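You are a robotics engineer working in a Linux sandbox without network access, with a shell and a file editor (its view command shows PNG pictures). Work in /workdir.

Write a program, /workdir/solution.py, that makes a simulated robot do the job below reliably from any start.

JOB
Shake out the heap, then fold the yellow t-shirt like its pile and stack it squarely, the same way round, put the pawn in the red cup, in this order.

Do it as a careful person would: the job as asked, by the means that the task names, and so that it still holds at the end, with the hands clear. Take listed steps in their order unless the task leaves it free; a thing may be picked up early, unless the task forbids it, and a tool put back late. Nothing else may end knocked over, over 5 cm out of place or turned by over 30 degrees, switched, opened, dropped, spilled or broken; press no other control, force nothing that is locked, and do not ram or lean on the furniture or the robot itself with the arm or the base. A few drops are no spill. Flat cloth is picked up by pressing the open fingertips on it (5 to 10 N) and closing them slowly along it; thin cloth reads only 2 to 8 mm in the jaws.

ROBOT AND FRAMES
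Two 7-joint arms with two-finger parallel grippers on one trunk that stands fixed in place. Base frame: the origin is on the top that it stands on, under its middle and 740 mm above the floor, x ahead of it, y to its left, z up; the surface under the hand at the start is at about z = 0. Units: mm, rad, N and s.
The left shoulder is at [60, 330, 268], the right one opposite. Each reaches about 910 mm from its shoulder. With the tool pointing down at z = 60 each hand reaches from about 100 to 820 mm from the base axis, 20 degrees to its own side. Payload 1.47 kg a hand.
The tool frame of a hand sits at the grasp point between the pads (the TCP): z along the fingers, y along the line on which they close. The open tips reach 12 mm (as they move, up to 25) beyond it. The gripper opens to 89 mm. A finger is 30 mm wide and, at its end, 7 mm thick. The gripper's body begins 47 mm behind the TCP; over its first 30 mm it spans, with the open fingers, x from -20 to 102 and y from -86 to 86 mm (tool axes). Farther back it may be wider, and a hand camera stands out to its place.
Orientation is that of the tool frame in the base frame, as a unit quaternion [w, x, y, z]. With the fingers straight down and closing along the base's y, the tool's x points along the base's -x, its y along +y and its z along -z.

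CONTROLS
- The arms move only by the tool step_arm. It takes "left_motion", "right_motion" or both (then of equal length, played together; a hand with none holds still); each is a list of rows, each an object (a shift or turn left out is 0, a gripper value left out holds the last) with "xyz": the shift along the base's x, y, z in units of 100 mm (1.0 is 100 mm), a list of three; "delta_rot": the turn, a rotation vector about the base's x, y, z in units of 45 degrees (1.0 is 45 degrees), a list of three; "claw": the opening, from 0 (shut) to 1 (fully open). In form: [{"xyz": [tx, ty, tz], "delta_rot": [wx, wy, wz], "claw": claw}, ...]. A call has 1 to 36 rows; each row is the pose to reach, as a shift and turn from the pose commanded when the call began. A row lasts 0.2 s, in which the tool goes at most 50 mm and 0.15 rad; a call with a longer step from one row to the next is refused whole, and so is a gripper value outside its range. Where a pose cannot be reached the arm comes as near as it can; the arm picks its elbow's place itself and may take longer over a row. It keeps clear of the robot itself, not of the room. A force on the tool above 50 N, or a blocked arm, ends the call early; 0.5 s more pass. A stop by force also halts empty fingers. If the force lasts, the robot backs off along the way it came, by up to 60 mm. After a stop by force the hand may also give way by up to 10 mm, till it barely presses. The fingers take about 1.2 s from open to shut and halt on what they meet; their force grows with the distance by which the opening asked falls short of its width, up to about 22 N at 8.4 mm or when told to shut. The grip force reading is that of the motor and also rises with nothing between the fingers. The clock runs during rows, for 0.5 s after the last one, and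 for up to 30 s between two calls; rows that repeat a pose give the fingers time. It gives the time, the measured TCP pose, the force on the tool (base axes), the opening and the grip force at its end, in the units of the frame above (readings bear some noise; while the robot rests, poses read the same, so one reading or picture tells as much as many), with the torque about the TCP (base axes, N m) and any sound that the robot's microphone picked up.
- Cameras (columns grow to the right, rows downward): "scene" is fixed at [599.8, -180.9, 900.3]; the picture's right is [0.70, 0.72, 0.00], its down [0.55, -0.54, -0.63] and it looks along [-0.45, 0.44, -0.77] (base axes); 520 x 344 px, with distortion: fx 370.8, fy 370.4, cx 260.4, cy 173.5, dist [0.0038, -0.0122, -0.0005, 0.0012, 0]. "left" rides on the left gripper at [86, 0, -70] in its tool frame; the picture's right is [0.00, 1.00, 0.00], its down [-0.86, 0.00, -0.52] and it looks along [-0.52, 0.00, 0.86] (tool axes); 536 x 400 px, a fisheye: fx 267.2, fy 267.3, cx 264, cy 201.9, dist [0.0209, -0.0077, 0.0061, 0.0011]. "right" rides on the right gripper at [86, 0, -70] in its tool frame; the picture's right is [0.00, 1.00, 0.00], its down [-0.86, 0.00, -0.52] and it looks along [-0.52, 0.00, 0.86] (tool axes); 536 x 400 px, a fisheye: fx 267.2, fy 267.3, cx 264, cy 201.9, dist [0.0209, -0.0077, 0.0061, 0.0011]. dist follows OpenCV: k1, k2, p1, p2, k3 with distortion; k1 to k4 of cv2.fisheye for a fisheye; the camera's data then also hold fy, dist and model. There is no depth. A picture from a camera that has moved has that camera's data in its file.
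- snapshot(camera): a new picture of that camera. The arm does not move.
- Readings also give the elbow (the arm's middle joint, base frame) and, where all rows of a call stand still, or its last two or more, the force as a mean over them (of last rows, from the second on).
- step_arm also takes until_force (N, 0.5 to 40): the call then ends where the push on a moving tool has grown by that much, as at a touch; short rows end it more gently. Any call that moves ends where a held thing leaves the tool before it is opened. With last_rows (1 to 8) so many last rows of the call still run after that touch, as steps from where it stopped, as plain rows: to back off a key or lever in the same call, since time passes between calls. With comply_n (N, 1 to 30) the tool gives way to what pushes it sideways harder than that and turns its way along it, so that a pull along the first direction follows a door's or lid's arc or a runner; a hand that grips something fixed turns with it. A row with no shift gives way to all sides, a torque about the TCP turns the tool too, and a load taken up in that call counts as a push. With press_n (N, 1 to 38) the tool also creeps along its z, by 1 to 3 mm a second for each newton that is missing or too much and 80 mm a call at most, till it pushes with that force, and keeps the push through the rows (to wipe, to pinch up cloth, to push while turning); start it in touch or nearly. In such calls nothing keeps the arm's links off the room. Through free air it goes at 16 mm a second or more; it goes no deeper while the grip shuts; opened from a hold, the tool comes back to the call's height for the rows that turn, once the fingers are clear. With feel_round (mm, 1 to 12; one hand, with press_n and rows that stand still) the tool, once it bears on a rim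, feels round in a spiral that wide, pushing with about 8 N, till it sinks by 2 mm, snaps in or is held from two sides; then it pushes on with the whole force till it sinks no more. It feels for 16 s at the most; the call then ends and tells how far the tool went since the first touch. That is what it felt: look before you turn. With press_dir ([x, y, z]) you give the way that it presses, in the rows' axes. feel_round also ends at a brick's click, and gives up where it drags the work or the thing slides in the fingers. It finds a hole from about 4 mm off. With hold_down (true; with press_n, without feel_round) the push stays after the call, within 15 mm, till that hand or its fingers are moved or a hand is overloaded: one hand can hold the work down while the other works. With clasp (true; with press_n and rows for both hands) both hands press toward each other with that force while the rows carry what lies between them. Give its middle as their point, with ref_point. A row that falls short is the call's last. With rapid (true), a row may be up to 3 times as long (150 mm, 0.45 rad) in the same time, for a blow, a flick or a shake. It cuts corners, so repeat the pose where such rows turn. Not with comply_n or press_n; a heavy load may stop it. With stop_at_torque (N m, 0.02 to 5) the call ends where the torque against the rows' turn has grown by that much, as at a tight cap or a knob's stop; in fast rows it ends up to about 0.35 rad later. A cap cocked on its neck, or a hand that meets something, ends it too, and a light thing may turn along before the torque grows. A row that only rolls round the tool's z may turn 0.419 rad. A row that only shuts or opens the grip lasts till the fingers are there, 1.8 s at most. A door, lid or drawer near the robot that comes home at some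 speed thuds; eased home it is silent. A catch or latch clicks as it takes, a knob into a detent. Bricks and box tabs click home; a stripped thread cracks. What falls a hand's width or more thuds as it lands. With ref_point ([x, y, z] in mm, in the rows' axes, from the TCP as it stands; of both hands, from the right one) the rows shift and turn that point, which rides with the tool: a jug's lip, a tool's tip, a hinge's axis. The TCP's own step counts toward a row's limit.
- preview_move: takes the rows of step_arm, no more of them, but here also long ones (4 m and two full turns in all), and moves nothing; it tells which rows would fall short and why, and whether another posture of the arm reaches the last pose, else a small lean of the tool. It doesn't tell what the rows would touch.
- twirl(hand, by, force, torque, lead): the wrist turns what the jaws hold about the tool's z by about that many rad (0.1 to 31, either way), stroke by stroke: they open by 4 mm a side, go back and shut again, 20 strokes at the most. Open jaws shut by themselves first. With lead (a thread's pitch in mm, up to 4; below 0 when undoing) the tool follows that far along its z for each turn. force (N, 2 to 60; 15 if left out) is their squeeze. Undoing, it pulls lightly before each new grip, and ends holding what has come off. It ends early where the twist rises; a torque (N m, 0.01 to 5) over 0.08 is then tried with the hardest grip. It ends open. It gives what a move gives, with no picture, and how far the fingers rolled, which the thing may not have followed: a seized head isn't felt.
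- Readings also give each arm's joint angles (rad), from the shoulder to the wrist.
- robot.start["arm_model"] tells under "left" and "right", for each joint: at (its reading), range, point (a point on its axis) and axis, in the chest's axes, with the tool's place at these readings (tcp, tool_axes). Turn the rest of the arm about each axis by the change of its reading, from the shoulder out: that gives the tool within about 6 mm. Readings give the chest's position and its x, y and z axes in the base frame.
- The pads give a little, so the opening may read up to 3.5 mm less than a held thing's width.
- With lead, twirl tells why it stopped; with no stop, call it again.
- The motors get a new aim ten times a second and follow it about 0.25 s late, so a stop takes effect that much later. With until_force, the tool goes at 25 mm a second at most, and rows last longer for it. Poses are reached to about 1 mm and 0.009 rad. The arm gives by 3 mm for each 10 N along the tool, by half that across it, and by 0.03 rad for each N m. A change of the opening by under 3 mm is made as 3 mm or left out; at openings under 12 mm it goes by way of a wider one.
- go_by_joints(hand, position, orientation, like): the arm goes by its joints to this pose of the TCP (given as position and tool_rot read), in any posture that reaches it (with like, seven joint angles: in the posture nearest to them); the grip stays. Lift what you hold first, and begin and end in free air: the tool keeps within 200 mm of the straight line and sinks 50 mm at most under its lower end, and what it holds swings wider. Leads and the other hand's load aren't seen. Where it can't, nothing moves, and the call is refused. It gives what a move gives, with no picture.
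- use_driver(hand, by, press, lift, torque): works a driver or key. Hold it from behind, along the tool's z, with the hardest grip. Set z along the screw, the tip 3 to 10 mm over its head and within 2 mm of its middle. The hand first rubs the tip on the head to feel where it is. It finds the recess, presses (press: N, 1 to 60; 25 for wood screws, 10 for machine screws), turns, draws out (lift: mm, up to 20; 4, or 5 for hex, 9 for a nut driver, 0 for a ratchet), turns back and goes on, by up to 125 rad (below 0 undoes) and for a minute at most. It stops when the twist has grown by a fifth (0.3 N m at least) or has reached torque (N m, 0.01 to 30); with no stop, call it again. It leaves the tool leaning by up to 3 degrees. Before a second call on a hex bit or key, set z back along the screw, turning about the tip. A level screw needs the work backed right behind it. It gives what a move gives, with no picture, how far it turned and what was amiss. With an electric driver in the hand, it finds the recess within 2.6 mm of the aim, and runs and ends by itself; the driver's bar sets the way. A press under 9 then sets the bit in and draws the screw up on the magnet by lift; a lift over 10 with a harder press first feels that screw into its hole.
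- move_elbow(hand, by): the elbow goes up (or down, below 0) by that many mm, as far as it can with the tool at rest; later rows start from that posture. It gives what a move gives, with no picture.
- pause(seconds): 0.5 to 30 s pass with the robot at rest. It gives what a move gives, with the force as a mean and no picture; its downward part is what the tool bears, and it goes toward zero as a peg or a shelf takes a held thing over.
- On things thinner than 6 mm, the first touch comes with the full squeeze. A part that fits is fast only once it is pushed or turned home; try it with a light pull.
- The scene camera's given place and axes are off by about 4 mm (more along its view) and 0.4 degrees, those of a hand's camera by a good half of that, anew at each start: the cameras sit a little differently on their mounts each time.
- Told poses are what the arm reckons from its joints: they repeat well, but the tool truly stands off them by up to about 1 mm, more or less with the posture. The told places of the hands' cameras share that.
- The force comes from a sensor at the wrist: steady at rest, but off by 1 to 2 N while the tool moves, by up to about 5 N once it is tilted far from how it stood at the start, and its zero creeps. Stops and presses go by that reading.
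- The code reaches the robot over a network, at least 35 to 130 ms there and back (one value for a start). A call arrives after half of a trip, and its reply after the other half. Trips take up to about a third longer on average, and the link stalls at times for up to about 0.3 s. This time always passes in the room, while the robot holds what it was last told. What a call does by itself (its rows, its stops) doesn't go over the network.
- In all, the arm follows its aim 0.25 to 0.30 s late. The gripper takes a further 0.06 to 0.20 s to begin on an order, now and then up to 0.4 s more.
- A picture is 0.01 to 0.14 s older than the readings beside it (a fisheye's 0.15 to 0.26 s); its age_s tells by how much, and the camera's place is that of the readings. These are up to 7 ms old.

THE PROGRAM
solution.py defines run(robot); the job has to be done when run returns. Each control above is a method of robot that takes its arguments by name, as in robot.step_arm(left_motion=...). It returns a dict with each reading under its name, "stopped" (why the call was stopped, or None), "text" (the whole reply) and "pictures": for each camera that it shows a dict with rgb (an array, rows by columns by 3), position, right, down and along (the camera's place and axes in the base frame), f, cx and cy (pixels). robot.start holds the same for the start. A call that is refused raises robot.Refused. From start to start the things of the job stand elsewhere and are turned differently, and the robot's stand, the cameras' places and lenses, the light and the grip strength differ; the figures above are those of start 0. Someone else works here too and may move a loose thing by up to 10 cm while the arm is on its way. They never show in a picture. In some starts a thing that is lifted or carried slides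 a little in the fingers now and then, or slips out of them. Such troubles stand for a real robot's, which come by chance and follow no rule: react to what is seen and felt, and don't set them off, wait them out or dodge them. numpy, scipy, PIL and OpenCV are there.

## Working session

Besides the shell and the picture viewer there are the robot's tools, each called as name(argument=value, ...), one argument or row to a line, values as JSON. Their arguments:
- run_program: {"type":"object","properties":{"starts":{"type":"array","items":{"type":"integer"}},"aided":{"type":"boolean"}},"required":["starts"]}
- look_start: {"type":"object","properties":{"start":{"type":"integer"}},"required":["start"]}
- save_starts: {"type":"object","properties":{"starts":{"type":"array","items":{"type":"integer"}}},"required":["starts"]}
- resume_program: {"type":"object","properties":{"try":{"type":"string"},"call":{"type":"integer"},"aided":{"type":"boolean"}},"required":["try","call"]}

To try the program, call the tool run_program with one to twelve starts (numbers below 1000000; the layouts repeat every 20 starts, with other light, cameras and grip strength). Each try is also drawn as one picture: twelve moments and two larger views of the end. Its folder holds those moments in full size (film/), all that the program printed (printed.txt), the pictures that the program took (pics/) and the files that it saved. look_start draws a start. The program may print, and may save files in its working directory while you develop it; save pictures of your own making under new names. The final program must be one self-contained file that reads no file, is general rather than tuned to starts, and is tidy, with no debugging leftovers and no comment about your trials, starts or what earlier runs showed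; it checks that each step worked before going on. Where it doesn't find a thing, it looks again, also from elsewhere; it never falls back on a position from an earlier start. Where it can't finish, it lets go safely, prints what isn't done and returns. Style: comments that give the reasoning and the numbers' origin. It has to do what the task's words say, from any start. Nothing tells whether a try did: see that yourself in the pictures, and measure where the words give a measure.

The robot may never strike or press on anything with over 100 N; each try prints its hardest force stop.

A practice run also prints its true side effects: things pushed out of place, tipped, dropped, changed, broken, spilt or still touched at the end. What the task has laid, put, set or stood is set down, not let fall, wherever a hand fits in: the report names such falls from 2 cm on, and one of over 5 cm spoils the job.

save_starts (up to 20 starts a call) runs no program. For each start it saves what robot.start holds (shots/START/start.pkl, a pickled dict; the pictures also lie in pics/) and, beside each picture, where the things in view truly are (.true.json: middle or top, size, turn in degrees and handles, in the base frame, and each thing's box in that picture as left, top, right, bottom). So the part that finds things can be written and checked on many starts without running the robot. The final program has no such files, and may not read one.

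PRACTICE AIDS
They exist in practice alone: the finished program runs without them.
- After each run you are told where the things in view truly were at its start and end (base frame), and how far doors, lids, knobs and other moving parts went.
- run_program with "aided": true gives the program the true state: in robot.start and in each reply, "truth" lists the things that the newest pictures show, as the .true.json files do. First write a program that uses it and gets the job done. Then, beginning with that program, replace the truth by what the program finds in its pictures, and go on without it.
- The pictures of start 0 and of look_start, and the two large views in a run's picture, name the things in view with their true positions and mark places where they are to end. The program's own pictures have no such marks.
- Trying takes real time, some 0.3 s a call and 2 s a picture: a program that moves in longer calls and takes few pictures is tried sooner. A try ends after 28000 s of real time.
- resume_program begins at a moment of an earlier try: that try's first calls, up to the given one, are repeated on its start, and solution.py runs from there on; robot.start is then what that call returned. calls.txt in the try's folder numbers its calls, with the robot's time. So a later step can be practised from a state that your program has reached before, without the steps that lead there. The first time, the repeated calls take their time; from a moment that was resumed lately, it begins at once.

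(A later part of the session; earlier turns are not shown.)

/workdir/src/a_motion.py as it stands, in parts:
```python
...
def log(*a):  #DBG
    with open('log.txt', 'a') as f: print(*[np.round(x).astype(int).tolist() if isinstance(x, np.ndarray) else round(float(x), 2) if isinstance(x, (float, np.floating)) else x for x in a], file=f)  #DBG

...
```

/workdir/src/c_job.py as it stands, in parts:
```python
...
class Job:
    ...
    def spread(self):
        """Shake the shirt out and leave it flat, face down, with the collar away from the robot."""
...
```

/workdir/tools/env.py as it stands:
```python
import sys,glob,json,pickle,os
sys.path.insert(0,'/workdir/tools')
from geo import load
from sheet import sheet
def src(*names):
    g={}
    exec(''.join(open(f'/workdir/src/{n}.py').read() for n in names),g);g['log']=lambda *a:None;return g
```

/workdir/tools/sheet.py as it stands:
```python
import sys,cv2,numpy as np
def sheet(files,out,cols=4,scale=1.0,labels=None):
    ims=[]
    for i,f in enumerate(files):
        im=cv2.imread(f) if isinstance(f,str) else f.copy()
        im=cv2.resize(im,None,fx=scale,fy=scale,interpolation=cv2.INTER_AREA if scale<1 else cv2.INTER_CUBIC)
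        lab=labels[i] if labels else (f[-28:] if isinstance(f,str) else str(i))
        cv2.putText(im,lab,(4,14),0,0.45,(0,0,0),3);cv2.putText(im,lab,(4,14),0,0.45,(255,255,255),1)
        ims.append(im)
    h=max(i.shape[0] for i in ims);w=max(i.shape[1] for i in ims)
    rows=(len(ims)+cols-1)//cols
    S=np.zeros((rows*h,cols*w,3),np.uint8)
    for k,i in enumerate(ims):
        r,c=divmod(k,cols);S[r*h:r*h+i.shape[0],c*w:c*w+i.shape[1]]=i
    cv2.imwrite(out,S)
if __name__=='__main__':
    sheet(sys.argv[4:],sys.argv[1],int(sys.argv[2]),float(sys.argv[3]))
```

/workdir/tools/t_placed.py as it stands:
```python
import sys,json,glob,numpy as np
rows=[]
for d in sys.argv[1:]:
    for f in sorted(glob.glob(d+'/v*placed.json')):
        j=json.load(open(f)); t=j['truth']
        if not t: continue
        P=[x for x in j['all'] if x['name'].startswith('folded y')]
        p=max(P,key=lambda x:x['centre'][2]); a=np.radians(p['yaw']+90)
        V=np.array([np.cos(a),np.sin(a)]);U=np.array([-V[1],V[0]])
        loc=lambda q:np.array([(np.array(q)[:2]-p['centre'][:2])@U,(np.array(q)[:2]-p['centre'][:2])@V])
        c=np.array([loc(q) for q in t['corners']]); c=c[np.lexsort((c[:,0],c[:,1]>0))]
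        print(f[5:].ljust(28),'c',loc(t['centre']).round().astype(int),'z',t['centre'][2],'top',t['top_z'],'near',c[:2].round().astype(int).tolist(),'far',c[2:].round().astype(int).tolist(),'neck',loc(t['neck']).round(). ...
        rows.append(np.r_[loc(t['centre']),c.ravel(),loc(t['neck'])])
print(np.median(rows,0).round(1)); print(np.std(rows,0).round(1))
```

run_program(
  starts=[23,14,16,4,9,2,11,15,17,6,13,18],
  aided=true,
)

```text
start 23: the program ran to its end; ended at 312 s after 159 calls; force stops 0; side effects: none; picture: runs/030_start23/film.png
truly, at the start (base frame, mm): yellow t-shirt middle [369.0, -187.0, 35.0], its own corners (two of the hem, then the upper outer ends) [[468.0, -169.0, 2.0], [381.0, -150.0, 2.0], [291.0, -124.0, 6.0], [407.0, -279.0, 1.0]], the middle of its top edge [273.0, -224.0, 8.0], 22% lying open; pawn middle [210.0, 421.0, 23.0], turned -114.0 degrees; red cup middle [336.0, 450.0, 29.0], turned -84.0 degrees; folded yellow t-shirt middle [402.0, 108.0, 30.0], turned -81.0 degrees; folded yellow t-shirt middle [397.0, 104.0, 10.0], turned -84.0 degrees
truly, at the end (base frame, mm): yellow t-shirt middle [393.0, 103.0, 53.0], its own corners (two of the hem, then the upper outer ends) [[490.0, 145.0, 54.0], [495.0, 78.0, 60.0], [392.0, 52.0, 51.0], [373.0, 148.0, 50.0]], the middle of its top edge [476.0, 129.0, 50.0], 29% lying open; pawn middle [331.0, 453.0, 27.0], turned -129.0 degrees; red cup middle [336.0, 450.0, 29.0], turned -84.0 degrees; folded green shorts middle [296.0, -537.0, 23.0], turned -89.0 degrees; folded green shorts middle [283.0, -547.0, 7.0], turned -91.0 degrees; folded yellow t-shirt middle [402.0, 108.0, 30.0], turned -81.0 degrees; folded yellow t-shirt middle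 [397.0, 104.0, 10.0], turned -84.0 degrees

start 14: the program ran to its end; ended at 286 s after 145 calls; force stops 0; side effects: none; picture: runs/030_start14/film.png
truly, at the start (base frame, mm): yellow t-shirt middle [321.0, -243.0, 35.0], its own corners (two of the hem, then the upper outer ends) [[222.0, -261.0, 2.0], [309.0, -280.0, 2.0], [399.0, -306.0, 6.0], [283.0, -151.0, 1.0]], the middle of its top edge [417.0, -206.0, 8.0], 23% lying open; pawn middle [154.0, 262.0, 23.0], turned -61.0 degrees; red cup middle [336.0, 358.0, 29.0], turned -69.0 degrees; folded yellow t-shirt middle [321.0, 35.0, 30.0], turned -70.0 degrees; folded yellow t-shirt middle [317.0, 31.0, 10.0], turned -73.0 degrees
truly, at the end (base frame, mm): yellow t-shirt middle [315.0, 34.0, 56.0], its own corners (two of the hem, then the upper outer ends) [[391.0, 84.0, 53.0], [414.0, 19.0, 53.0], [313.0, -9.0, 55.0], [277.0, 60.0, 57.0]], the middle of its top edge [412.0, 53.0, 46.0], 27% lying open; pawn middle [331.0, 370.0, 27.0], turned -105.0 degrees; red cup middle [337.0, 358.0, 29.0], turned -68.0 degrees; folded yellow t-shirt middle [321.0, 35.0, 30.0], turned -70.0 degrees; folded yellow t-shirt middle [317.0, 31.0, 10.0], turned -73.0 degrees

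start 16: the program ran to its end; ended at 472 s after 229 calls; force stops 1, the hardest at 50 N; side effects: none; picture: runs/030_start16/film.png
truly, at the start (base frame, mm): yellow t-shirt middle [371.0, 7.0, 35.0], its own corners (two of the hem, then the upper outer ends) [[272.0, -11.0, 2.0], [359.0, -30.0, 2.0], [449.0, -56.0, 6.0], [333.0, 99.0, 1.0]], the middle of its top edge [467.0, 44.0, 8.0], 23% lying open; pawn middle [173.0, 604.0, 23.0], turned -95.0 degrees; red cup middle [342.0, 578.0, 29.0], turned -69.0 degrees; folded yellow t-shirt middle [396.0, 312.0, 30.0], turned -97.0 degrees
truly, at the end (base frame, mm): yellow t-shirt middle [516.0, -61.0, 5.0], its own corners (two of the hem, then the upper outer ends) [[318.0, -187.0, 10.0], [323.0, 80.0, 2.0], [616.0, 75.0, 1.0], [634.0, -192.0, 13.0]], the middle of its top edge [690.0, -73.0, 2.0], 90% lying open; pawn middle [343.0, 577.0, 27.0], turned -94.0 degrees; red cup middle [342.0, 578.0, 29.0], turned -69.0 degrees; folded yellow t-shirt middle [396.0, 312.0, 30.0], turned -97.0 degrees; folded yellow t-shirt middle [389.0, 305.0, 10.0], turned -100.0 degrees; folded green shorts middle [303.0, -335.0, 23.0], turned -85.0 degrees; reel holder middle [310.0, -500.0, 22.0], turned 0.0 degrees; folded green shorts middle [283.0, -347.0, 7.0], turned -92.0 degrees; black cord reel middle [402.0, -580.0, 21.0], turned -90.0 degrees; red cord reel middle [341.0, -580.0, 21.0], turned -90.0 degrees; orange cord reel middle [279.0, -580.0, 21.0], turned -90.0 degrees; green shorts middle [574.0, -591.0, 22.0], its own corners (two of the hem, then the upper outer ends) [[551.0, -647.0, 2.0], [557.0, -539.0, 1.0], [580.0, -544.0, 15.0], [602.0, -552.0, 1.0]], the middle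 of its top edge [559.0, -505.0, 24.0], 28% lying open; white cord reel middle [217.0, -580.0, 21.0], turned -90.0 degrees
Not done: the yellow t-shirt is not neatly stacked on its pile (time).

start 4: the program ran to its end; ended at 513 s after 255 calls; force stops 0; side effects: none; picture: runs/030_start4/film.png
truly, at the start (base frame, mm): yellow t-shirt middle [371.0, -193.0, 35.0], its own corners (two of the hem, then the upper outer ends) [[272.0, -211.0, 2.0], [359.0, -230.0, 2.0], [449.0, -256.0, 6.0], [333.0, -101.0, 1.0]], the middle of its top edge [467.0, -156.0, 8.0], 23% lying open; pawn middle [201.0, 392.0, 23.0], turned -56.0 degrees; red cup middle [322.0, 367.0, 29.0], turned -107.0 degrees; folded yellow t-shirt middle [428.0, 140.0, 30.0], turned -105.0 degrees; folded yellow t-shirt middle [418.0, 134.0, 10.0], turned -108.0 degrees
truly, at the end (base frame, mm): yellow t-shirt middle [513.0, -149.0, 11.0], its own corners (two of the hem, then the upper outer ends) [[600.0, -25.0, 1.0], [541.0, -25.0, 2.0], [455.0, -83.0, 1.0], [644.0, -311.0, 15.0]], the middle of its top edge [415.0, -274.0, 4.0], 59% lying open; pawn middle [325.0, 372.0, 27.0], turned -116.0 degrees; red cup middle [322.0, 367.0, 29.0], turned -107.0 degrees; folded yellow t-shirt middle [428.0, 140.0, 30.0], turned -105.0 degrees; folded yellow t-shirt middle [418.0, 134.0, 10.0], turned -108.0 degrees
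Not done: the yellow t-shirt is not neatly stacked on its pile (time).

start 9: the program ran to its end; ended at 579 s after 295 calls; force stops 0; side effects: none; picture: runs/030_start9/film.png
truly, at the start (base frame, mm): yellow t-shirt middle [371.0, -193.0, 35.0], its own corners (two of the hem, then the upper outer ends) [[272.0, -211.0, 2.0], [359.0, -230.0, 2.0], [449.0, -256.0, 6.0], [333.0, -101.0, 1.0]], the middle of its top edge [467.0, -156.0, 8.0], 23% lying open; pawn middle [186.0, 430.0, 23.0], turned -53.0 degrees; red cup middle [319.0, 421.0, 29.0], turned -99.0 degrees; folded yellow t-shirt middle [308.0, 105.0, 30.0], turned -103.0 degrees; folded yellow t-shirt middle [298.0, 99.0, 10.0], turned -106.0 degrees
truly, at the end (base frame, mm): yellow t-shirt middle [293.0, 107.0, 57.0], its own corners (two of the hem, then the upper outer ends) [[397.0, 115.0, 56.0], [371.0, 50.0, 56.0], [273.0, 59.0, 56.0], [276.0, 147.0, 53.0]], the middle of its top edge [381.0, 76.0, 56.0], 26% lying open; pawn middle [322.0, 432.0, 27.0], turned -114.0 degrees; red cup middle [319.0, 421.0, 29.0], turned -99.0 degrees; folded yellow t-shirt middle [307.0, 105.0, 30.0], turned -103.0 degrees; folded yellow t-shirt middle [298.0, 99.0, 10.0], turned -106.0 degrees

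start 2: the program ran to its end; ended at 271 s after 142 calls; force stops 0; side effects: none; picture: runs/030_start2/film.png
truly, at the start (base frame, mm): yellow t-shirt middle [321.0, -243.0, 35.0], its own corners (two of the hem, then the upper outer ends) [[222.0, -261.0, 2.0], [309.0, -280.0, 2.0], [399.0, -306.0, 6.0], [283.0, -151.0, 1.0]], the middle of its top edge [417.0, -206.0, 8.0], 23% lying open; pawn middle [201.0, 314.0, 23.0], turned -117.0 degrees; red cup middle [409.0, 218.0, 29.0], turned -91.0 degrees; folded yellow t-shirt middle [230.0, 102.0, 30.0], turned -100.0 degrees; folded yellow t-shirt middle [222.0, 96.0, 10.0], turned -103.0 degrees
truly, at the end (base frame, mm): yellow t-shirt middle [214.0, 100.0, 53.0], its own corners (two of the hem, then the upper outer ends) [[316.0, 120.0, 51.0], [300.0, 31.0, 54.0], [194.0, 66.0, 48.0], [182.0, 131.0, 46.0]], the middle of its top edge [308.0, 82.0, 48.0], 29% lying open; pawn middle [406.0, 220.0, 27.0], turned 168.0 degrees; red cup middle [409.0, 218.0, 29.0], turned -91.0 degrees; folded yellow t-shirt middle [230.0, 102.0, 30.0], turned -100.0 degrees; folded yellow t-shirt middle [222.0, 96.0, 10.0], turned -103.0 degrees

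start 11: the program ran to its end; ended at 270 s after 145 calls; force stops 0; side effects: none; picture: runs/030_start11/film.png
truly, at the start (base frame, mm): yellow t-shirt middle [321.0, -243.0, 35.0], its own corners (two of the hem, then the upper outer ends) [[222.0, -261.0, 2.0], [309.0, -280.0, 2.0], [399.0, -306.0, 6.0], [283.0, -151.0, 1.0]], the middle of its top edge [417.0, -206.0, 8.0], 23% lying open; pawn middle [194.0, 232.0, 23.0], turned -128.0 degrees; red cup middle [344.0, 313.0, 29.0], turned -59.0 degrees; folded yellow t-shirt middle [316.0, 35.0, 30.0], turned -76.0 degrees; folded yellow t-shirt middle [312.0, 30.0, 10.0], turned -79.0 degrees
truly, at the end (base frame, mm): yellow t-shirt middle [301.0, 32.0, 55.0], its own corners (two of the hem, then the upper outer ends) [[382.0, 88.0, 56.0], [407.0, 15.0, 55.0], [318.0, -15.0, 50.0], [258.0, 65.0, 61.0]], the middle of its top edge [396.0, 46.0, 61.0], 28% lying open; pawn middle [346.0, 311.0, 27.0], turned -144.0 degrees; red cup middle [344.0, 313.0, 29.0], turned -59.0 degrees; folded yellow t-shirt middle [316.0, 35.0, 30.0], turned -76.0 degrees; folded yellow t-shirt middle [312.0, 30.0, 10.0], turned -79.0 degrees

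start 15: the program ran to its end; ended at 289 s after 153 calls; force stops 0; side effects: none; picture: runs/030_start15/film.png
truly, at the start (base frame, mm): yellow t-shirt middle [321.0, -243.0, 35.0], its own corners (two of the hem, then the upper outer ends) [[222.0, -261.0, 2.0], [309.0, -280.0, 2.0], [399.0, -306.0, 6.0], [283.0, -151.0, 1.0]], the middle of its top edge [417.0, -206.0, 8.0], 23% lying open; pawn middle [294.0, 263.0, 23.0], turned -55.0 degrees; red cup middle [340.0, 356.0, 29.0], turned -99.0 degrees; folded yellow t-shirt middle [296.0, 102.0, 30.0], turned -87.0 degrees; folded yellow t-shirt middle [291.0, 95.0, 10.0], turned -90.0 degrees
truly, at the end (base frame, mm): yellow t-shirt middle [284.0, 100.0, 54.0], its own corners (two of the hem, then the upper outer ends) [[380.0, 132.0, 52.0], [379.0, 69.0, 52.0], [290.0, 54.0, 54.0], [254.0, 143.0, 58.0]], the middle of its top edge [375.0, 86.0, 52.0], 29% lying open; pawn middle [342.0, 359.0, 27.0], turned -37.0 degrees; red cup middle [340.0, 356.0, 29.0], turned -99.0 degrees; folded yellow t-shirt middle [296.0, 102.0, 30.0], turned -87.0 degrees; folded yellow t-shirt middle [291.0, 95.0, 10.0], turned -90.0 degrees

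start 17: the program ran to its end; ended at 391 s after 209 calls; force stops 0; side effects: none; picture: runs/030_start17/film.png
truly, at the start (base frame, mm): yellow t-shirt middle [319.0, -237.0, 35.0], its own corners (two of the hem, then the upper outer ends) [[418.0, -219.0, 2.0], [331.0, -200.0, 2.0], [241.0, -174.0, 6.0], [357.0, -329.0, 1.0]], the middle of its top edge [223.0, -274.0, 8.0], 22% lying open; pawn middle [184.0, 282.0, 23.0], turned -122.0 degrees; red cup middle [357.0, 314.0, 29.0], turned -74.0 degrees; folded yellow t-shirt middle [376.0, 67.0, 30.0], turned -63.0 degrees; folded yellow t-shirt middle [373.0, 60.0, 10.0], turned -66.0 degrees
truly, at the end (base frame, mm): yellow t-shirt middle [364.0, 65.0, 54.0], its own corners (two of the hem, then the upper outer ends) [[439.0, 129.0, 55.0], [469.0, 57.0, 65.0], [351.0, 26.0, 45.0], [342.0, 124.0, 51.0]], the middle of its top edge [446.0, 111.0, 57.0], 29% lying open; pawn middle [360.0, 313.0, 16.0], turned -30.0 degrees; red cup middle [358.0, 313.0, 29.0], turned -74.0 degrees; folded yellow t-shirt middle [376.0, 67.0, 30.0], turned -63.0 degrees; folded yellow t-shirt middle [373.0, 60.0, 10.0], turned -66.0 degrees

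start 6: the program ran to its end; ended at 293 s after 151 calls; force stops 0; side effects: none; picture: runs/030_start6/film.png
truly, at the start (base frame, mm): yellow t-shirt middle [371.0, 7.0, 35.0], its own corners (two of the hem, then the upper outer ends) [[272.0, -11.0, 2.0], [359.0, -30.0, 2.0], [449.0, -56.0, 6.0], [333.0, 99.0, 1.0]], the middle of its top edge [467.0, 44.0, 8.0], 23% lying open; pawn middle [183.0, 604.0, 23.0], turned -109.0 degrees; red cup middle [457.0, 555.0, 29.0], turned -122.0 degrees; folded yellow t-shirt middle [391.0, 278.0, 30.0], turned -68.0 degrees; folded yellow t-shirt middle [387.0, 273.0, 10.0], turned -71.0 degrees
truly, at the end (base frame, mm): yellow t-shirt middle [375.0, 271.0, 54.0], its own corners (two of the hem, then the upper outer ends) [[445.0, 356.0, 57.0], [473.0, 277.0, 50.0], [366.0, 259.0, 46.0], [333.0, 311.0, 49.0]], the middle of its top edge [457.0, 317.0, 54.0], 29% lying open; pawn middle [455.0, 554.0, 27.0], turned -124.0 degrees; red cup middle [457.0, 555.0, 29.0], turned -122.0 degrees; folded yellow t-shirt middle [391.0, 278.0, 30.0], turned -68.0 degrees; folded green shorts middle [293.0, -336.0, 23.0], turned -91.0 degrees; folded yellow t-shirt middle [387.0, 273.0, 10.0], turned -71.0 degrees; reel holder middle [310.0, -500.0, 22.0], turned 0.0 degrees; folded green shorts middle [282.0, -347.0, 7.0], turned -92.0 degrees; black cord reel middle [402.0, -580.0, 21.0], turned -90.0 degrees; red cord reel middle [341.0, -580.0, 21.0], turned -90.0 degrees; orange cord reel middle [279.0, -580.0, 21.0], turned -90.0 degrees; green shorts middle [574.0, -591.0, 22.0], its own corners (two of the hem, then the upper outer ends) [[551.0, -647.0, 2.0], [557.0, -539.0, 1.0],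 [580.0, -544.0, 15.0], [602.0, -552.0, 1.0]], the middle of its top edge [559.0, -505.0, 24.0], 28% lying open; white cord reel middle [217.0, -580.0, 21.0], turned -90.0 degrees

start 13: the program ran to its end; ended at 396 s after 211 calls; force stops 0; side effects: none; picture: runs/030_start13/film.png
truly, at the start (base frame, mm): yellow t-shirt middle [319.0, -237.0, 35.0], its own corners (two of the hem, then the upper outer ends) [[418.0, -219.0, 2.0], [331.0, -200.0, 2.0], [241.0, -174.0, 6.0], [357.0, -329.0, 1.0]], the middle of its top edge [223.0, -274.0, 8.0], 22% lying open; pawn middle [186.0, 369.0, 23.0], turned -70.0 degrees; red cup middle [410.0, 235.0, 29.0], turned -85.0 degrees; folded yellow t-shirt middle [319.0, -10.0, 30.0], turned -64.0 degrees; folded yellow t-shirt middle [316.0, -17.0, 10.0], turned -67.0 degrees
truly, at the end (base frame, mm): yellow t-shirt middle [455.0, -319.0, 8.0], its own corners (two of the hem, then the upper outer ends) [[363.0, -532.0, 2.0], [607.0, -468.0, 12.0], [594.0, -159.0, 7.0], [495.0, -287.0, 1.0]], the middle of its top edge [363.0, -185.0, 3.0], 70% lying open; pawn middle [411.0, 240.0, 27.0], turned -161.0 degrees; red cup middle [410.0, 235.0, 29.0], turned -85.0 degrees; folded yellow t-shirt middle [319.0, -10.0, 30.0], turned -64.0 degrees; folded yellow t-shirt middle [316.0, -17.0, 10.0], turned -67.0 degrees
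Not done: the yellow t-shirt is not neatly stacked on its pile (the arms cannot get there).

start 18: the program ran to its end; ended at 278 s after 142 calls; force stops 0; side effects: none; picture: runs/030_start18/film.png
truly, at the start (base frame, mm): yellow t-shirt middle [321.0, -243.0, 35.0], its own corners (two of the hem, then the upper outer ends) [[222.0, -261.0, 2.0], [309.0, -280.0, 2.0], [399.0, -306.0, 6.0], [283.0, -151.0, 1.0]], the middle of its top edge [417.0, -206.0, 8.0], 23% lying open; pawn middle [196.0, 256.0, 23.0], turned -109.0 degrees; red cup middle [388.0, 244.0, 29.0], turned -120.0 degrees; folded yellow t-shirt middle [192.0, 108.0, 30.0], turned -94.0 degrees; folded yellow t-shirt middle [186.0, 102.0, 10.0], turned -97.0 degrees
truly, at the end (base frame, mm): yellow t-shirt middle [182.0, 108.0, 55.0], its own corners (two of the hem, then the upper outer ends) [[279.0, 131.0, 54.0], [270.0, 53.0, 61.0], [205.0, 52.0, 51.0], [207.0, 156.0, 57.0]], the middle of its top edge [269.0, 90.0, 68.0], 28% lying open; pawn middle [388.0, 249.0, 27.0], turned -139.0 degrees; red cup middle [388.0, 244.0, 29.0], turned -120.0 degrees; folded yellow t-shirt middle [192.0, 108.0, 30.0], turned -94.0 degrees; folded yellow t-shirt middle [186.0, 102.0, 10.0], turned -97.0 degrees
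```

```bash
cd /workdir; cat > tools/brief.sh <<'EOF'
for d in "$@"; do echo "${d#runs/}: $(grep -E "^(packet|placed|SETBACK|left behind|spread|pick)" $d/log.txt | sed -E "s/^packet \[[^]]*\]/pk/; s/size.*//; s/left behind/lb/; s/^pick ([0-9]).*/P\1/; s/^spread.*'([a-z]+)'\] whole \[[^]]*\] [-0-9.]+ ([0-9]+)[.0-9]* .*print ([0-9]+).*/\1(\2,\3)/; s/^spread \[\].*/S/; s/, /,/g" | cut -c1-70 | tr '\n' '|')"; done
EOF
bash tools/brief.sh runs/030_*; python3 tools/t_placed.py runs/030_*; python3 tools/onpile.py /tmp/z2.png 5 62 $(ls runs/030_start*/v*placed.png)
```

```text
030_start11: S|P0|tips(17,0)|hem(3,0)|pk -0.0 [202,204] 0.82|pk 42.14 [198,202] 0.83|lb 3.33|placed [-91,-100] [93,89] [-1,-6] 0.35 |
030_start13: S|P0|tips(16,516)|tips(18,0)|hem(2,0)|pk -5.08 [206,200] 0.83|SETBACK the fold is not neat|S|P1|tips(34,0)|tips(18,116)|SETBACK the arms cannot get there|
030_start14: S|P0|tips(17,0)|hem(3,0)|pk -1.3 [192,206] 0.84|pk 45.91 [188,203] 0.85|lb 4.34|placed [-84,-90] [97,96] [-1,8] 1.8 |
030_start15: S|P0|tips(19,0)|hem(2,0)|pk 1.43 [199,191] 0.82|pk 46.04 [195,191] 0.83|lb 5.83|placed [-89,-97] [101,91] [-7,-10] -4.39 |SETBACK the pawn is not where it was seen|
030_start16: S|P0|tips(18,0)|SETBACK stopped in row 5 (right hand): the force on the tool passed it|S|P1|tips(19,468)|tips(16,0)|hem(4,0)|hem(5,0)|P2|tips(21,0)|hem(4,560)|aside(30,0)|SETBACK time|
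030_start17: S|P0|tips(14,616)|tips(19,20)|hem(3,0)|pk 1.27 [202,193] 0.82|pk 45.0 [197,193] 0.84|lb 6.49|placed [-94,-96] [102,90] [9,-6] 0.99 |SETBACK stopped in row 10 (right hand): the held thing left the tool; |SETBACK stopped in row 3 (right hand): the held thing left the tool; t|SETBACK the pawn is not where it was seen|
030_start18: S|P0|tips(19,0)|hem(3,0)|pk -2.54 [202,198] 0.8|pk 49.54 [196,195] 0.82|lb -0.0|placed [-90,-96] [101,90] [-6,-3] -3.49 |
030_start2: S|P0|tips(17,0)|hem(3,0)|pk -1.25 [204,200] 0.84|pk 53.13 [198,197] 0.85|lb 10.89|placed [-94,-100] [95,85] [5,-10] 1.64 |
030_start23: S|P0|tips(14,592)|tips(20,16)|hem(3,0)|pk -7.43 [195,194] 0.82|pk 45.88 [188,190] 0.85|lb 3.33|placed [-92,-93] [86,100] [7,-12] 5.55 |
030_start4: S|P0|tips(17,0)|hem(3,0)|pk 0.0 [208,206] 0.82|SETBACK the fold is not neat|S|P1|tips(31,0)|tips(13,0)|hem(12,0)|hem(9,0)|P2|tips(30,0)|SETBACK time|
030_start6: S|P0|tips(19,0)|hem(2,0)|pk 3.01 [195,206] 0.85|pk 47.73 [193,203] 0.87|lb 4.17|placed [-98,-102] [96,85] [3,-12] 5.38 |
030_start9: S|P0|tips(20,0)|hem(3,0)|pk -5.57 [197,201] 0.81|pk 46.01 [192,197] 0.83|lb 15.45|placed [-84,-104] [102,86] [-10,-17] -5.5 |SETBACK the shirt lies askew on the pile|tips(15,624)|tips(20,0)|hem(3,0)|pk -0.0 [190,194] 0.82|pk 45.0 [187,196] 0.8|lb 8.89|placed [-86,-97] [97,86] [-6,-7] -2.99 |
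030_start11/v125_placed.json c [  1 -15] z 55.0 top 82.0 near [[-97, -80], [84, -101]] far [[-78, 80], [87, 71]] neck [-9 80] 0.28
030_start14/v124_placed.json c [ 1 -6] z 56.0 top 80.0 near [[-82, -87], [93, -81]] far [[-80, 83], [73, 92]] neck [-14  92] 0.27
030_start15/v119_placed.json c [ -1 -12] z 54.0 top 81.0 near [[-91, -90], [99, -83]] far [[-80, 86], [79, 92]] neck [-20  78] 0.29
030_start17/v140_placed.json c [  4 -12] z 54.0 top 82.0 near [[-100, -83], [99, -86]] far [[-85, 76], [81, 90]] neck [ 7 82] 0.29
030_start18/v122_placed.json c [ -1 -10] z 55.0 top 89.0 near [[-91, -91], [100, -82]] far [[-88, 73], [83, 91]] neck [-13  78] 0.28
030_start2/v122_placed.json  c [ -5 -15] z 53.0 top 83.0 near [[-97, -90], [94, -90]] far [[-92, 82], [83, 83]] neck [-6 80] 0.29
030_start23/v140_placed.json c [ -4 -10] z 53.0 top 79.0 near [[-94, -83], [83, -86]] far [[-76, 104], [80, 94]] neck [ 9 76] 0.29
030_start6/v133_placed.json  c [  0 -17] z 54.0 top 79.0 near [[-96, -90], [92, -99]] far [[-82, 81], [86, 80]] neck [11 76] 0.29
030_start9/v119_placed.json  c [  3 -20] z 55.0 top 80.0 near [[-82, -96], [96, -91]] far [[-77, 67], [86, 73]] neck [-19  72] 0.27
030_start9/v275_placed.json  c [ -1 -14] z 57.0 top 84.0 near [[-88, -82], [96, -82]] far [[-77, 70], [81, 84]] neck [-12  79] 0.26
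[ -0.6 -13.1 -92.8 -88.4  94.9 -85.8 -79.8  80.3  81.9  86.8 -10.1  78.3]
[ 2.4  3.9  6.1  4.8  5.5  6.7  5.1  9.8  3.9  7.8 11.1  4.9]
```

View /tmp/z2.png

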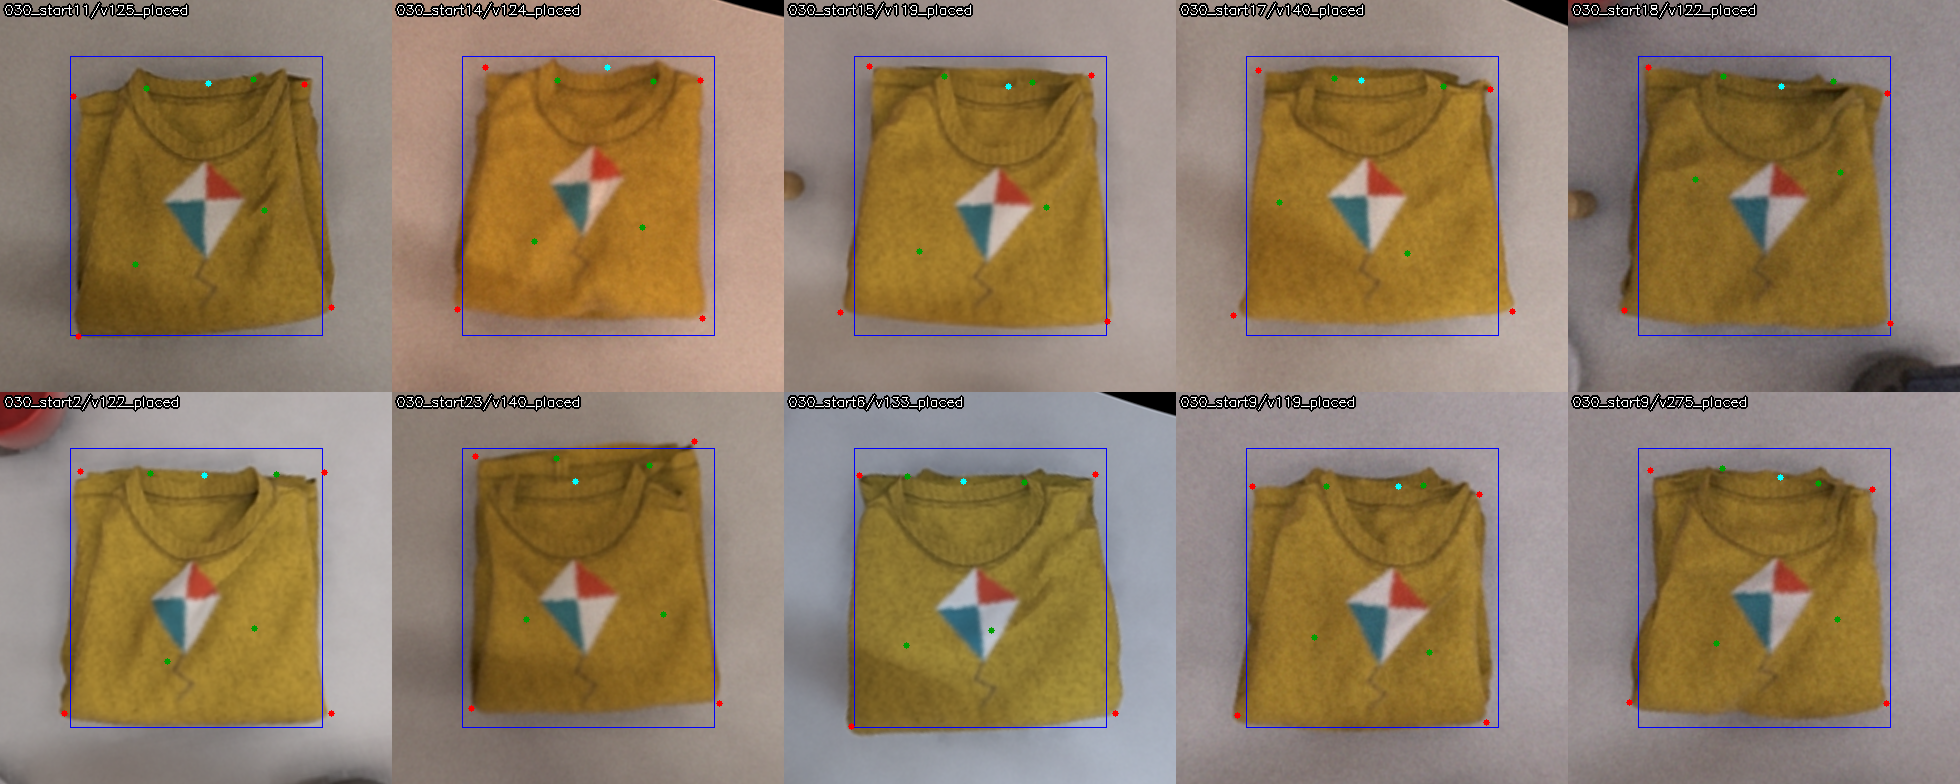

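```bash
cd /workdir; echo == 16; grep -E "^wall" runs/030_start16/log.txt; grep -B7 -m1 SETBACK runs/030_start16/log.txt | cut -c1-280; echo == 13; grep -E "^wall" runs/030_start13/log.txt; grep -B6 "SETBACK the arms" runs/030_start13/log.txt | cut -c1-330; echo == 17; sed -n '/^things/,$p' runs/030_start17/log.txt | grep -v -E "swing|plan|preview|put_down| rise" | cut -c1-175 | head -48
```

```text
== 16
wall 728.0 lane -55.0 4.75
wall 728.0 lane -50.0 5.0
[41] t=82.1 r=531 swing R[427, -55, 368, 0, 14, 0] F[0, 0, 0] o=88.8 q=[0.6, -0.2, 0.1, 1.9, -0.1, 1.3, 0.7]  
[42] snap right spread {'own_corners': [[356, -232, 3], [380, 46, 6], [602, 125, 12], [625, -282, 18]], 'neck': [594, -78, 2], 'top_z': 36, 'lies_open': 0.71}
spread ['tips'] whole [488, 67] -81.36 18.58 72.67 hem ([368.0, -89.0], -5, 279, 4.6) area 84832.0 print 0.0
[43] t=84.7 r=536 swing R[430, -400, 300, 0, 0, 0] F[0, 0, 0] o=88.8 q=[-0.2, -0.3, -0.0, 2.1, -0.0, 1.4, -0.2]  
[44] t=87.4 r=540 swing L[386, 38, 125, -94, 0, 0] F[0, 0, 0] o=88.8 q=[0.6, -0.0, 0.2, 2.3, 0.0, 0.9, -0.9]  
[45] t=90.4 r=543 swing R[364, -216, 123, -95, 0, 0] F[0, 0, 0] o=88.8 q=[-0.3, -0.5, 0.6, 2.7, 0.3, 0.9, 1.7]  
[46] t=92.0 r=550 pinch L[385, 38, 22, -94, -1, 0] F[-1, 1, -2] o=29.6 q=[0.6, 0.2, 0.2, 2.4, -0.1, 0.6, -0.9] R[366, -216, 28, -94, 0, 0] F[-1, -1, 4] o=30.4 q=[-0.4, -0.1, 0.7, 2.7, 0.2, 0.5, 1.9]  STOP stopped in row 5 (right hand): the force on the tool passed its limit at 50
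SETBACK stopped in row 5 (right hand): the force on the tool passed its limit at 50 N (the readings are from after the stop); the commanded pose is now the measured one
== 13
wall 682.0 lane -310.0 9.0
wall 682.0 lane -310.0 9.0
spread ['tips', 'tips'] whole [498, -509] 101.46 18.28 39.66 hem ([489.0, -496.0], 104, 262, 7.6) area 82340.0 print 116.0
[187] t=349.6 r=2292 swing R[430, -400, 300, 0, 0, 0] F[-1, 0, 0] o=88.8 q=[-0.2, -0.3, -0.0, 2.1, -0.0, 1.4, -0.2]  
STRAIN 535.41 [368, -505, 0, 14, 4, 1]
[188] t=352.5 r=2295 swing L[461, -93, 296, 7, 17, 0] F[0, 0, 0] o=88.8 q=[1.2, 0.2, -0.3, 1.6, -0.2, 1.2, 1.1]  
REFUSED left [372, -519, 124, 14, 4, 1]
[189] t=354.4 r=2298 pinch L[426, -289, 222, 11, 12, -1] F[-4, 15, -1] o=88.1 q=[1.1, 1.1, -0.2, 0.4, -0.0, 1.6, 1.2]   NOTE left hand out of reach, approached as far as the arm can: row 5 (row 5: the arm is stretched; short by 3.0 mm and 0.0 rad)
SETBACK the arms cannot get there
== 17
things (array([182.36090226, 284.40601504]), None) [356, 316]
[149] t=280.2 r=2011 take_pawn R[183, 280, 64, 105, -2, 6] F[0, 0, 0] o=59.6 q=[1.1, 0.6, 0.4, 1.7, -0.2, 0.8, -0.4]  
[150] t=283.0 r=2015 take_pawn R[183, 285, 15, 105, -1, 6] F[0, 0, 0] o=59.6 q=[1.1, 0.7, 0.3, 1.6, -0.3, 0.7, -0.3]  
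[151] t=284.5 r=2017 take_pawn R[182, 285, 15, 105, -2, 6] F[0, 0, 0] o=23.6 q=[1.1, 0.7, 0.3, 1.7, -0.3, 0.7, -0.3]  
[152] t=287.2 r=2022 take_pawn R[293, 166, 179, 88, -1, 4] F[0, 0, 0] o=0.0 q=[0.8, 0.3, 0.3, 1.8, -0.0, 1.0, -0.4]  STOP stopped in row 10 (right hand): the held thing left t
SETBACK stopped in row 10 (right hand): the held thing left the tool; the commanded pose is now the measured one
[158] snap left things {'own_corners': [[439, 129, 55], [469, 57, 65], [351, 26, 45], [342, 124, 51]], 'neck': [446, 111, 57], 'top_z': 82, 'lies_open': 0.29}
[160] snap left things {'own_corners': [[439, 129, 55], [469, 57, 65], [351, 26, 45], [342, 124, 51]], 'neck': [446, 111, 57], 'top_z': 82, 'lies_open': 0.29}
[162] snap left things {'own_corners': [[439, 129, 55], [469, 57, 65], [351, 26, 45], [342, 124, 51]], 'neck': [446, 111, 57], 'top_z': 82, 'lies_open': 0.29}
things (array([172.08888889, 195.85555556]), None) [356, 316]
[166] t=310.4 r=2056 take_pawn R[170, 192, 63, 75, 1, 6] F[0, 0, 0] o=59.6 q=[1.2, 0.3, 0.2, 2.1, -0.1, 0.6, 0.1]  
[167] t=313.1 r=2059 take_pawn R[172, 195, 15, 75, 2, 6] F[0, 0, 0] o=59.6 q=[1.2, 0.4, 0.1, 2.1, -0.1, 0.5, 0.1]  
[168] t=314.4 r=2060 take_pawn R[172, 195, 14, 75, 2, 6] F[0, 0, 0] o=24.8 q=[1.2, 0.4, 0.1, 2.1, -0.1, 0.5, 0.2]  STOP stopped in row 2 (right hand): the held thing left the 
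[169] t=315.1 r=2061 take_pawn R[172, 195, 15, 75, 2, 6] F[0, 0, 0] o=22.4 q=[1.2, 0.4, 0.1, 2.1, -0.1, 0.5, 0.2]  
[170] t=318.0 r=2067 take_pawn R[330, 131, 200, 67, 1, 3] F[0, 0, 0] o=22.4 q=[1.0, 0.2, 0.1, 1.8, 0.0, 1.1, -0.1]  
[171] t=319.2 r=2070 peer_at_cup R[331, 211, 168, 63, 2, 4] F[0, 0, 0] o=0.0 q=[1.0, 0.4, 0.1, 1.6, -0.0, 1.0, 0.0]  STOP stopped in row 3 (right hand): the held thing left th
SETBACK stopped in row 3 (right hand): the held thing left the tool; the commanded pose is now the measured one
[177] snap left things {'own_corners': [[439, 129, 55], [469, 57, 65], [351, 26, 45], [342, 124, 51]], 'neck': [446, 111, 57], 'top_z': 82, 'lies_open': 0.29}
things (array([213.87254902, 290.32352941]), None) [356, 316]
[181] t=338.2 r=2095 take_pawn R[215, 286, 64, 105, -2, 6] F[0, 0, 0] o=60.0 q=[1.0, 0.7, 0.3, 1.6, -0.2, 0.8, -0.4]  
[182] t=341.6 r=2098 take_pawn R[213, 290, 15, 105, -1, 6] F[0, 0, 0] o=60.0 q=[1.1, 0.8, 0.3, 1.6, -0.2, 0.8, -0.4]  
[183] t=343.6 r=2101 take_pawn R[215, 293, 23, 105, -1, 6] F[0, -1, 10] o=0.0 q=[1.1, 0.7, 0.3, 1.6, -0.2, 0.8, -0.4]  STOP stopped in row 2 (right hand): the held thing left 
[184] t=344.4 r=2102 take_pawn R[216, 294, 23, 105, -1, 6] F[1, -3, 22] o=0.0 q=[1.1, 0.7, 0.3, 1.6, -0.2, 0.8, -0.4]  
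[185] t=346.9 r=2105 take_pawn R[216, 293, 23, 105, -1, 6] F[0, 0, 0] o=60.4 q=[1.1, 0.7, 0.3, 1.6, -0.2, 0.8, -0.4]  
[186] t=349.5 r=2109 take_pawn R[327, 124, 183, 83, -2, 3] F[0, 0, 0] o=60.4 q=[0.7, 0.2, 0.3, 1.9, -0.0, 1.1, -0.4]  
SETBACK the pawn is not where it was seen
[192] snap left things {'own_corners': [[439, 129, 55], [469, 57, 65], [351, 26, 45], [342, 124, 51]], 'neck': [446, 111, 57], 'top_z': 82, 'lies_open': 0.29}
things (array([213.43564356, 297.67326733]), 103.906810762695) [356, 316]
[196] t=368.3 r=2134 take_pawn R[215, 293, 57, 104, -1, 6] F[0, 0, 0] o=60.0 q=[1.2, 0.7, 0.2, 1.6, -0.1, 0.8, -0.5]  
[197] t=371.9 r=2137 take_pawn R[213, 298, 5, 104, -1, 6] F[0, 0, 0] o=60.0 q=[1.2, 0.8, 0.1, 1.6, -0.1, 0.7, -0.5]  
[198] t=372.9 r=2139 take_pawn R[214, 298, 6, 104, -1, 6] F[0, 0, 0] o=24.0 q=[1.2, 0.8, 0.1, 1.5, -0.1, 0.7, -0.5]  
[199] t=375.7 r=2144 take_pawn R[329, 130, 199, 82, -1, 2] F[0, 0, 0] o=23.6 q=[1.0, 0.2, 0.1, 1.8, 0.0, 1.1, -0.4]  
[200] t=377.1 r=2146 peer_at_cup R[332, 274, 144, 60, 3, 5] F[0, 0, 0] o=23.6 q=[1.1, 0.6, 0.0, 1.4, -0.0, 1.0, 0.1]  
[201] snap right peer_at_cup {'own_corners': [[439, 129, 55], [469, 57, 65], [351, 26, 45], [342, 124, 51]], 'neck': [446, 111, 57], 'top_z': 82, 'lies_open': 0.29}
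peer [356, 316] [360, 316] [('pawn', [330.0, 270.0]), ('red cup', [357.0, 314.0])]
[202] t=379.1 r=2151 set_pawn R[361, 318, 94, 60, 3, 5] F[0, 0, 0] o=23.6 q=[1.1, 0.9, 0.0, 1.0, -0.0, 1.1, 0.1]  
[203] t=383.6 r=2158 set_pawn R[361, 318, 9, 60, 3, 5] F[0, 0, 1] o=23.6 q=[1.1, 1.0, 0.0, 1.1, -0.0, 0.9, 0.1]  STOP stopped in row 19 (right hand): the force on the tool cha
down 3.57
[204] t=385.2 r=2159 set_pawn R[361, 318, 9, 60, 3, 5] F[0, 0, 0] o=34.4 q=[1.1, 1.0, 0.0, 1.1, -0.0, 0.9, 0.1]  
[205] t=387.0 r=2161 set_pawn R[361, 318, 109, 60, 3, 5] F[0, 0, 0] o=34.4 q=[1.1, 0.9, 0.0, 1.0, -0.0, 1.1, 0.1]  
[207] t=389.5 r=2164 peer_at_cup R[335, 274, 143, 60, 3, 5] F[0, 0, 1] o=88.8 q=[1.1, 0.6, 0.0, 1.4, -0.0, 1.0, 0.1]  
[208] snap right peer_at_cup {'own_corners': [[439, 129, 55], [469, 57, 65], [351, 26, 45], [342, 124, 51]], 'neck': [446, 111, 57], 'top_z': 82, 'lies_open': 0.29}
peer [360, 316] [361, 316] [('pawn', [360.0, 313.0]), ('red cup', [358.0, 313.0])]
```

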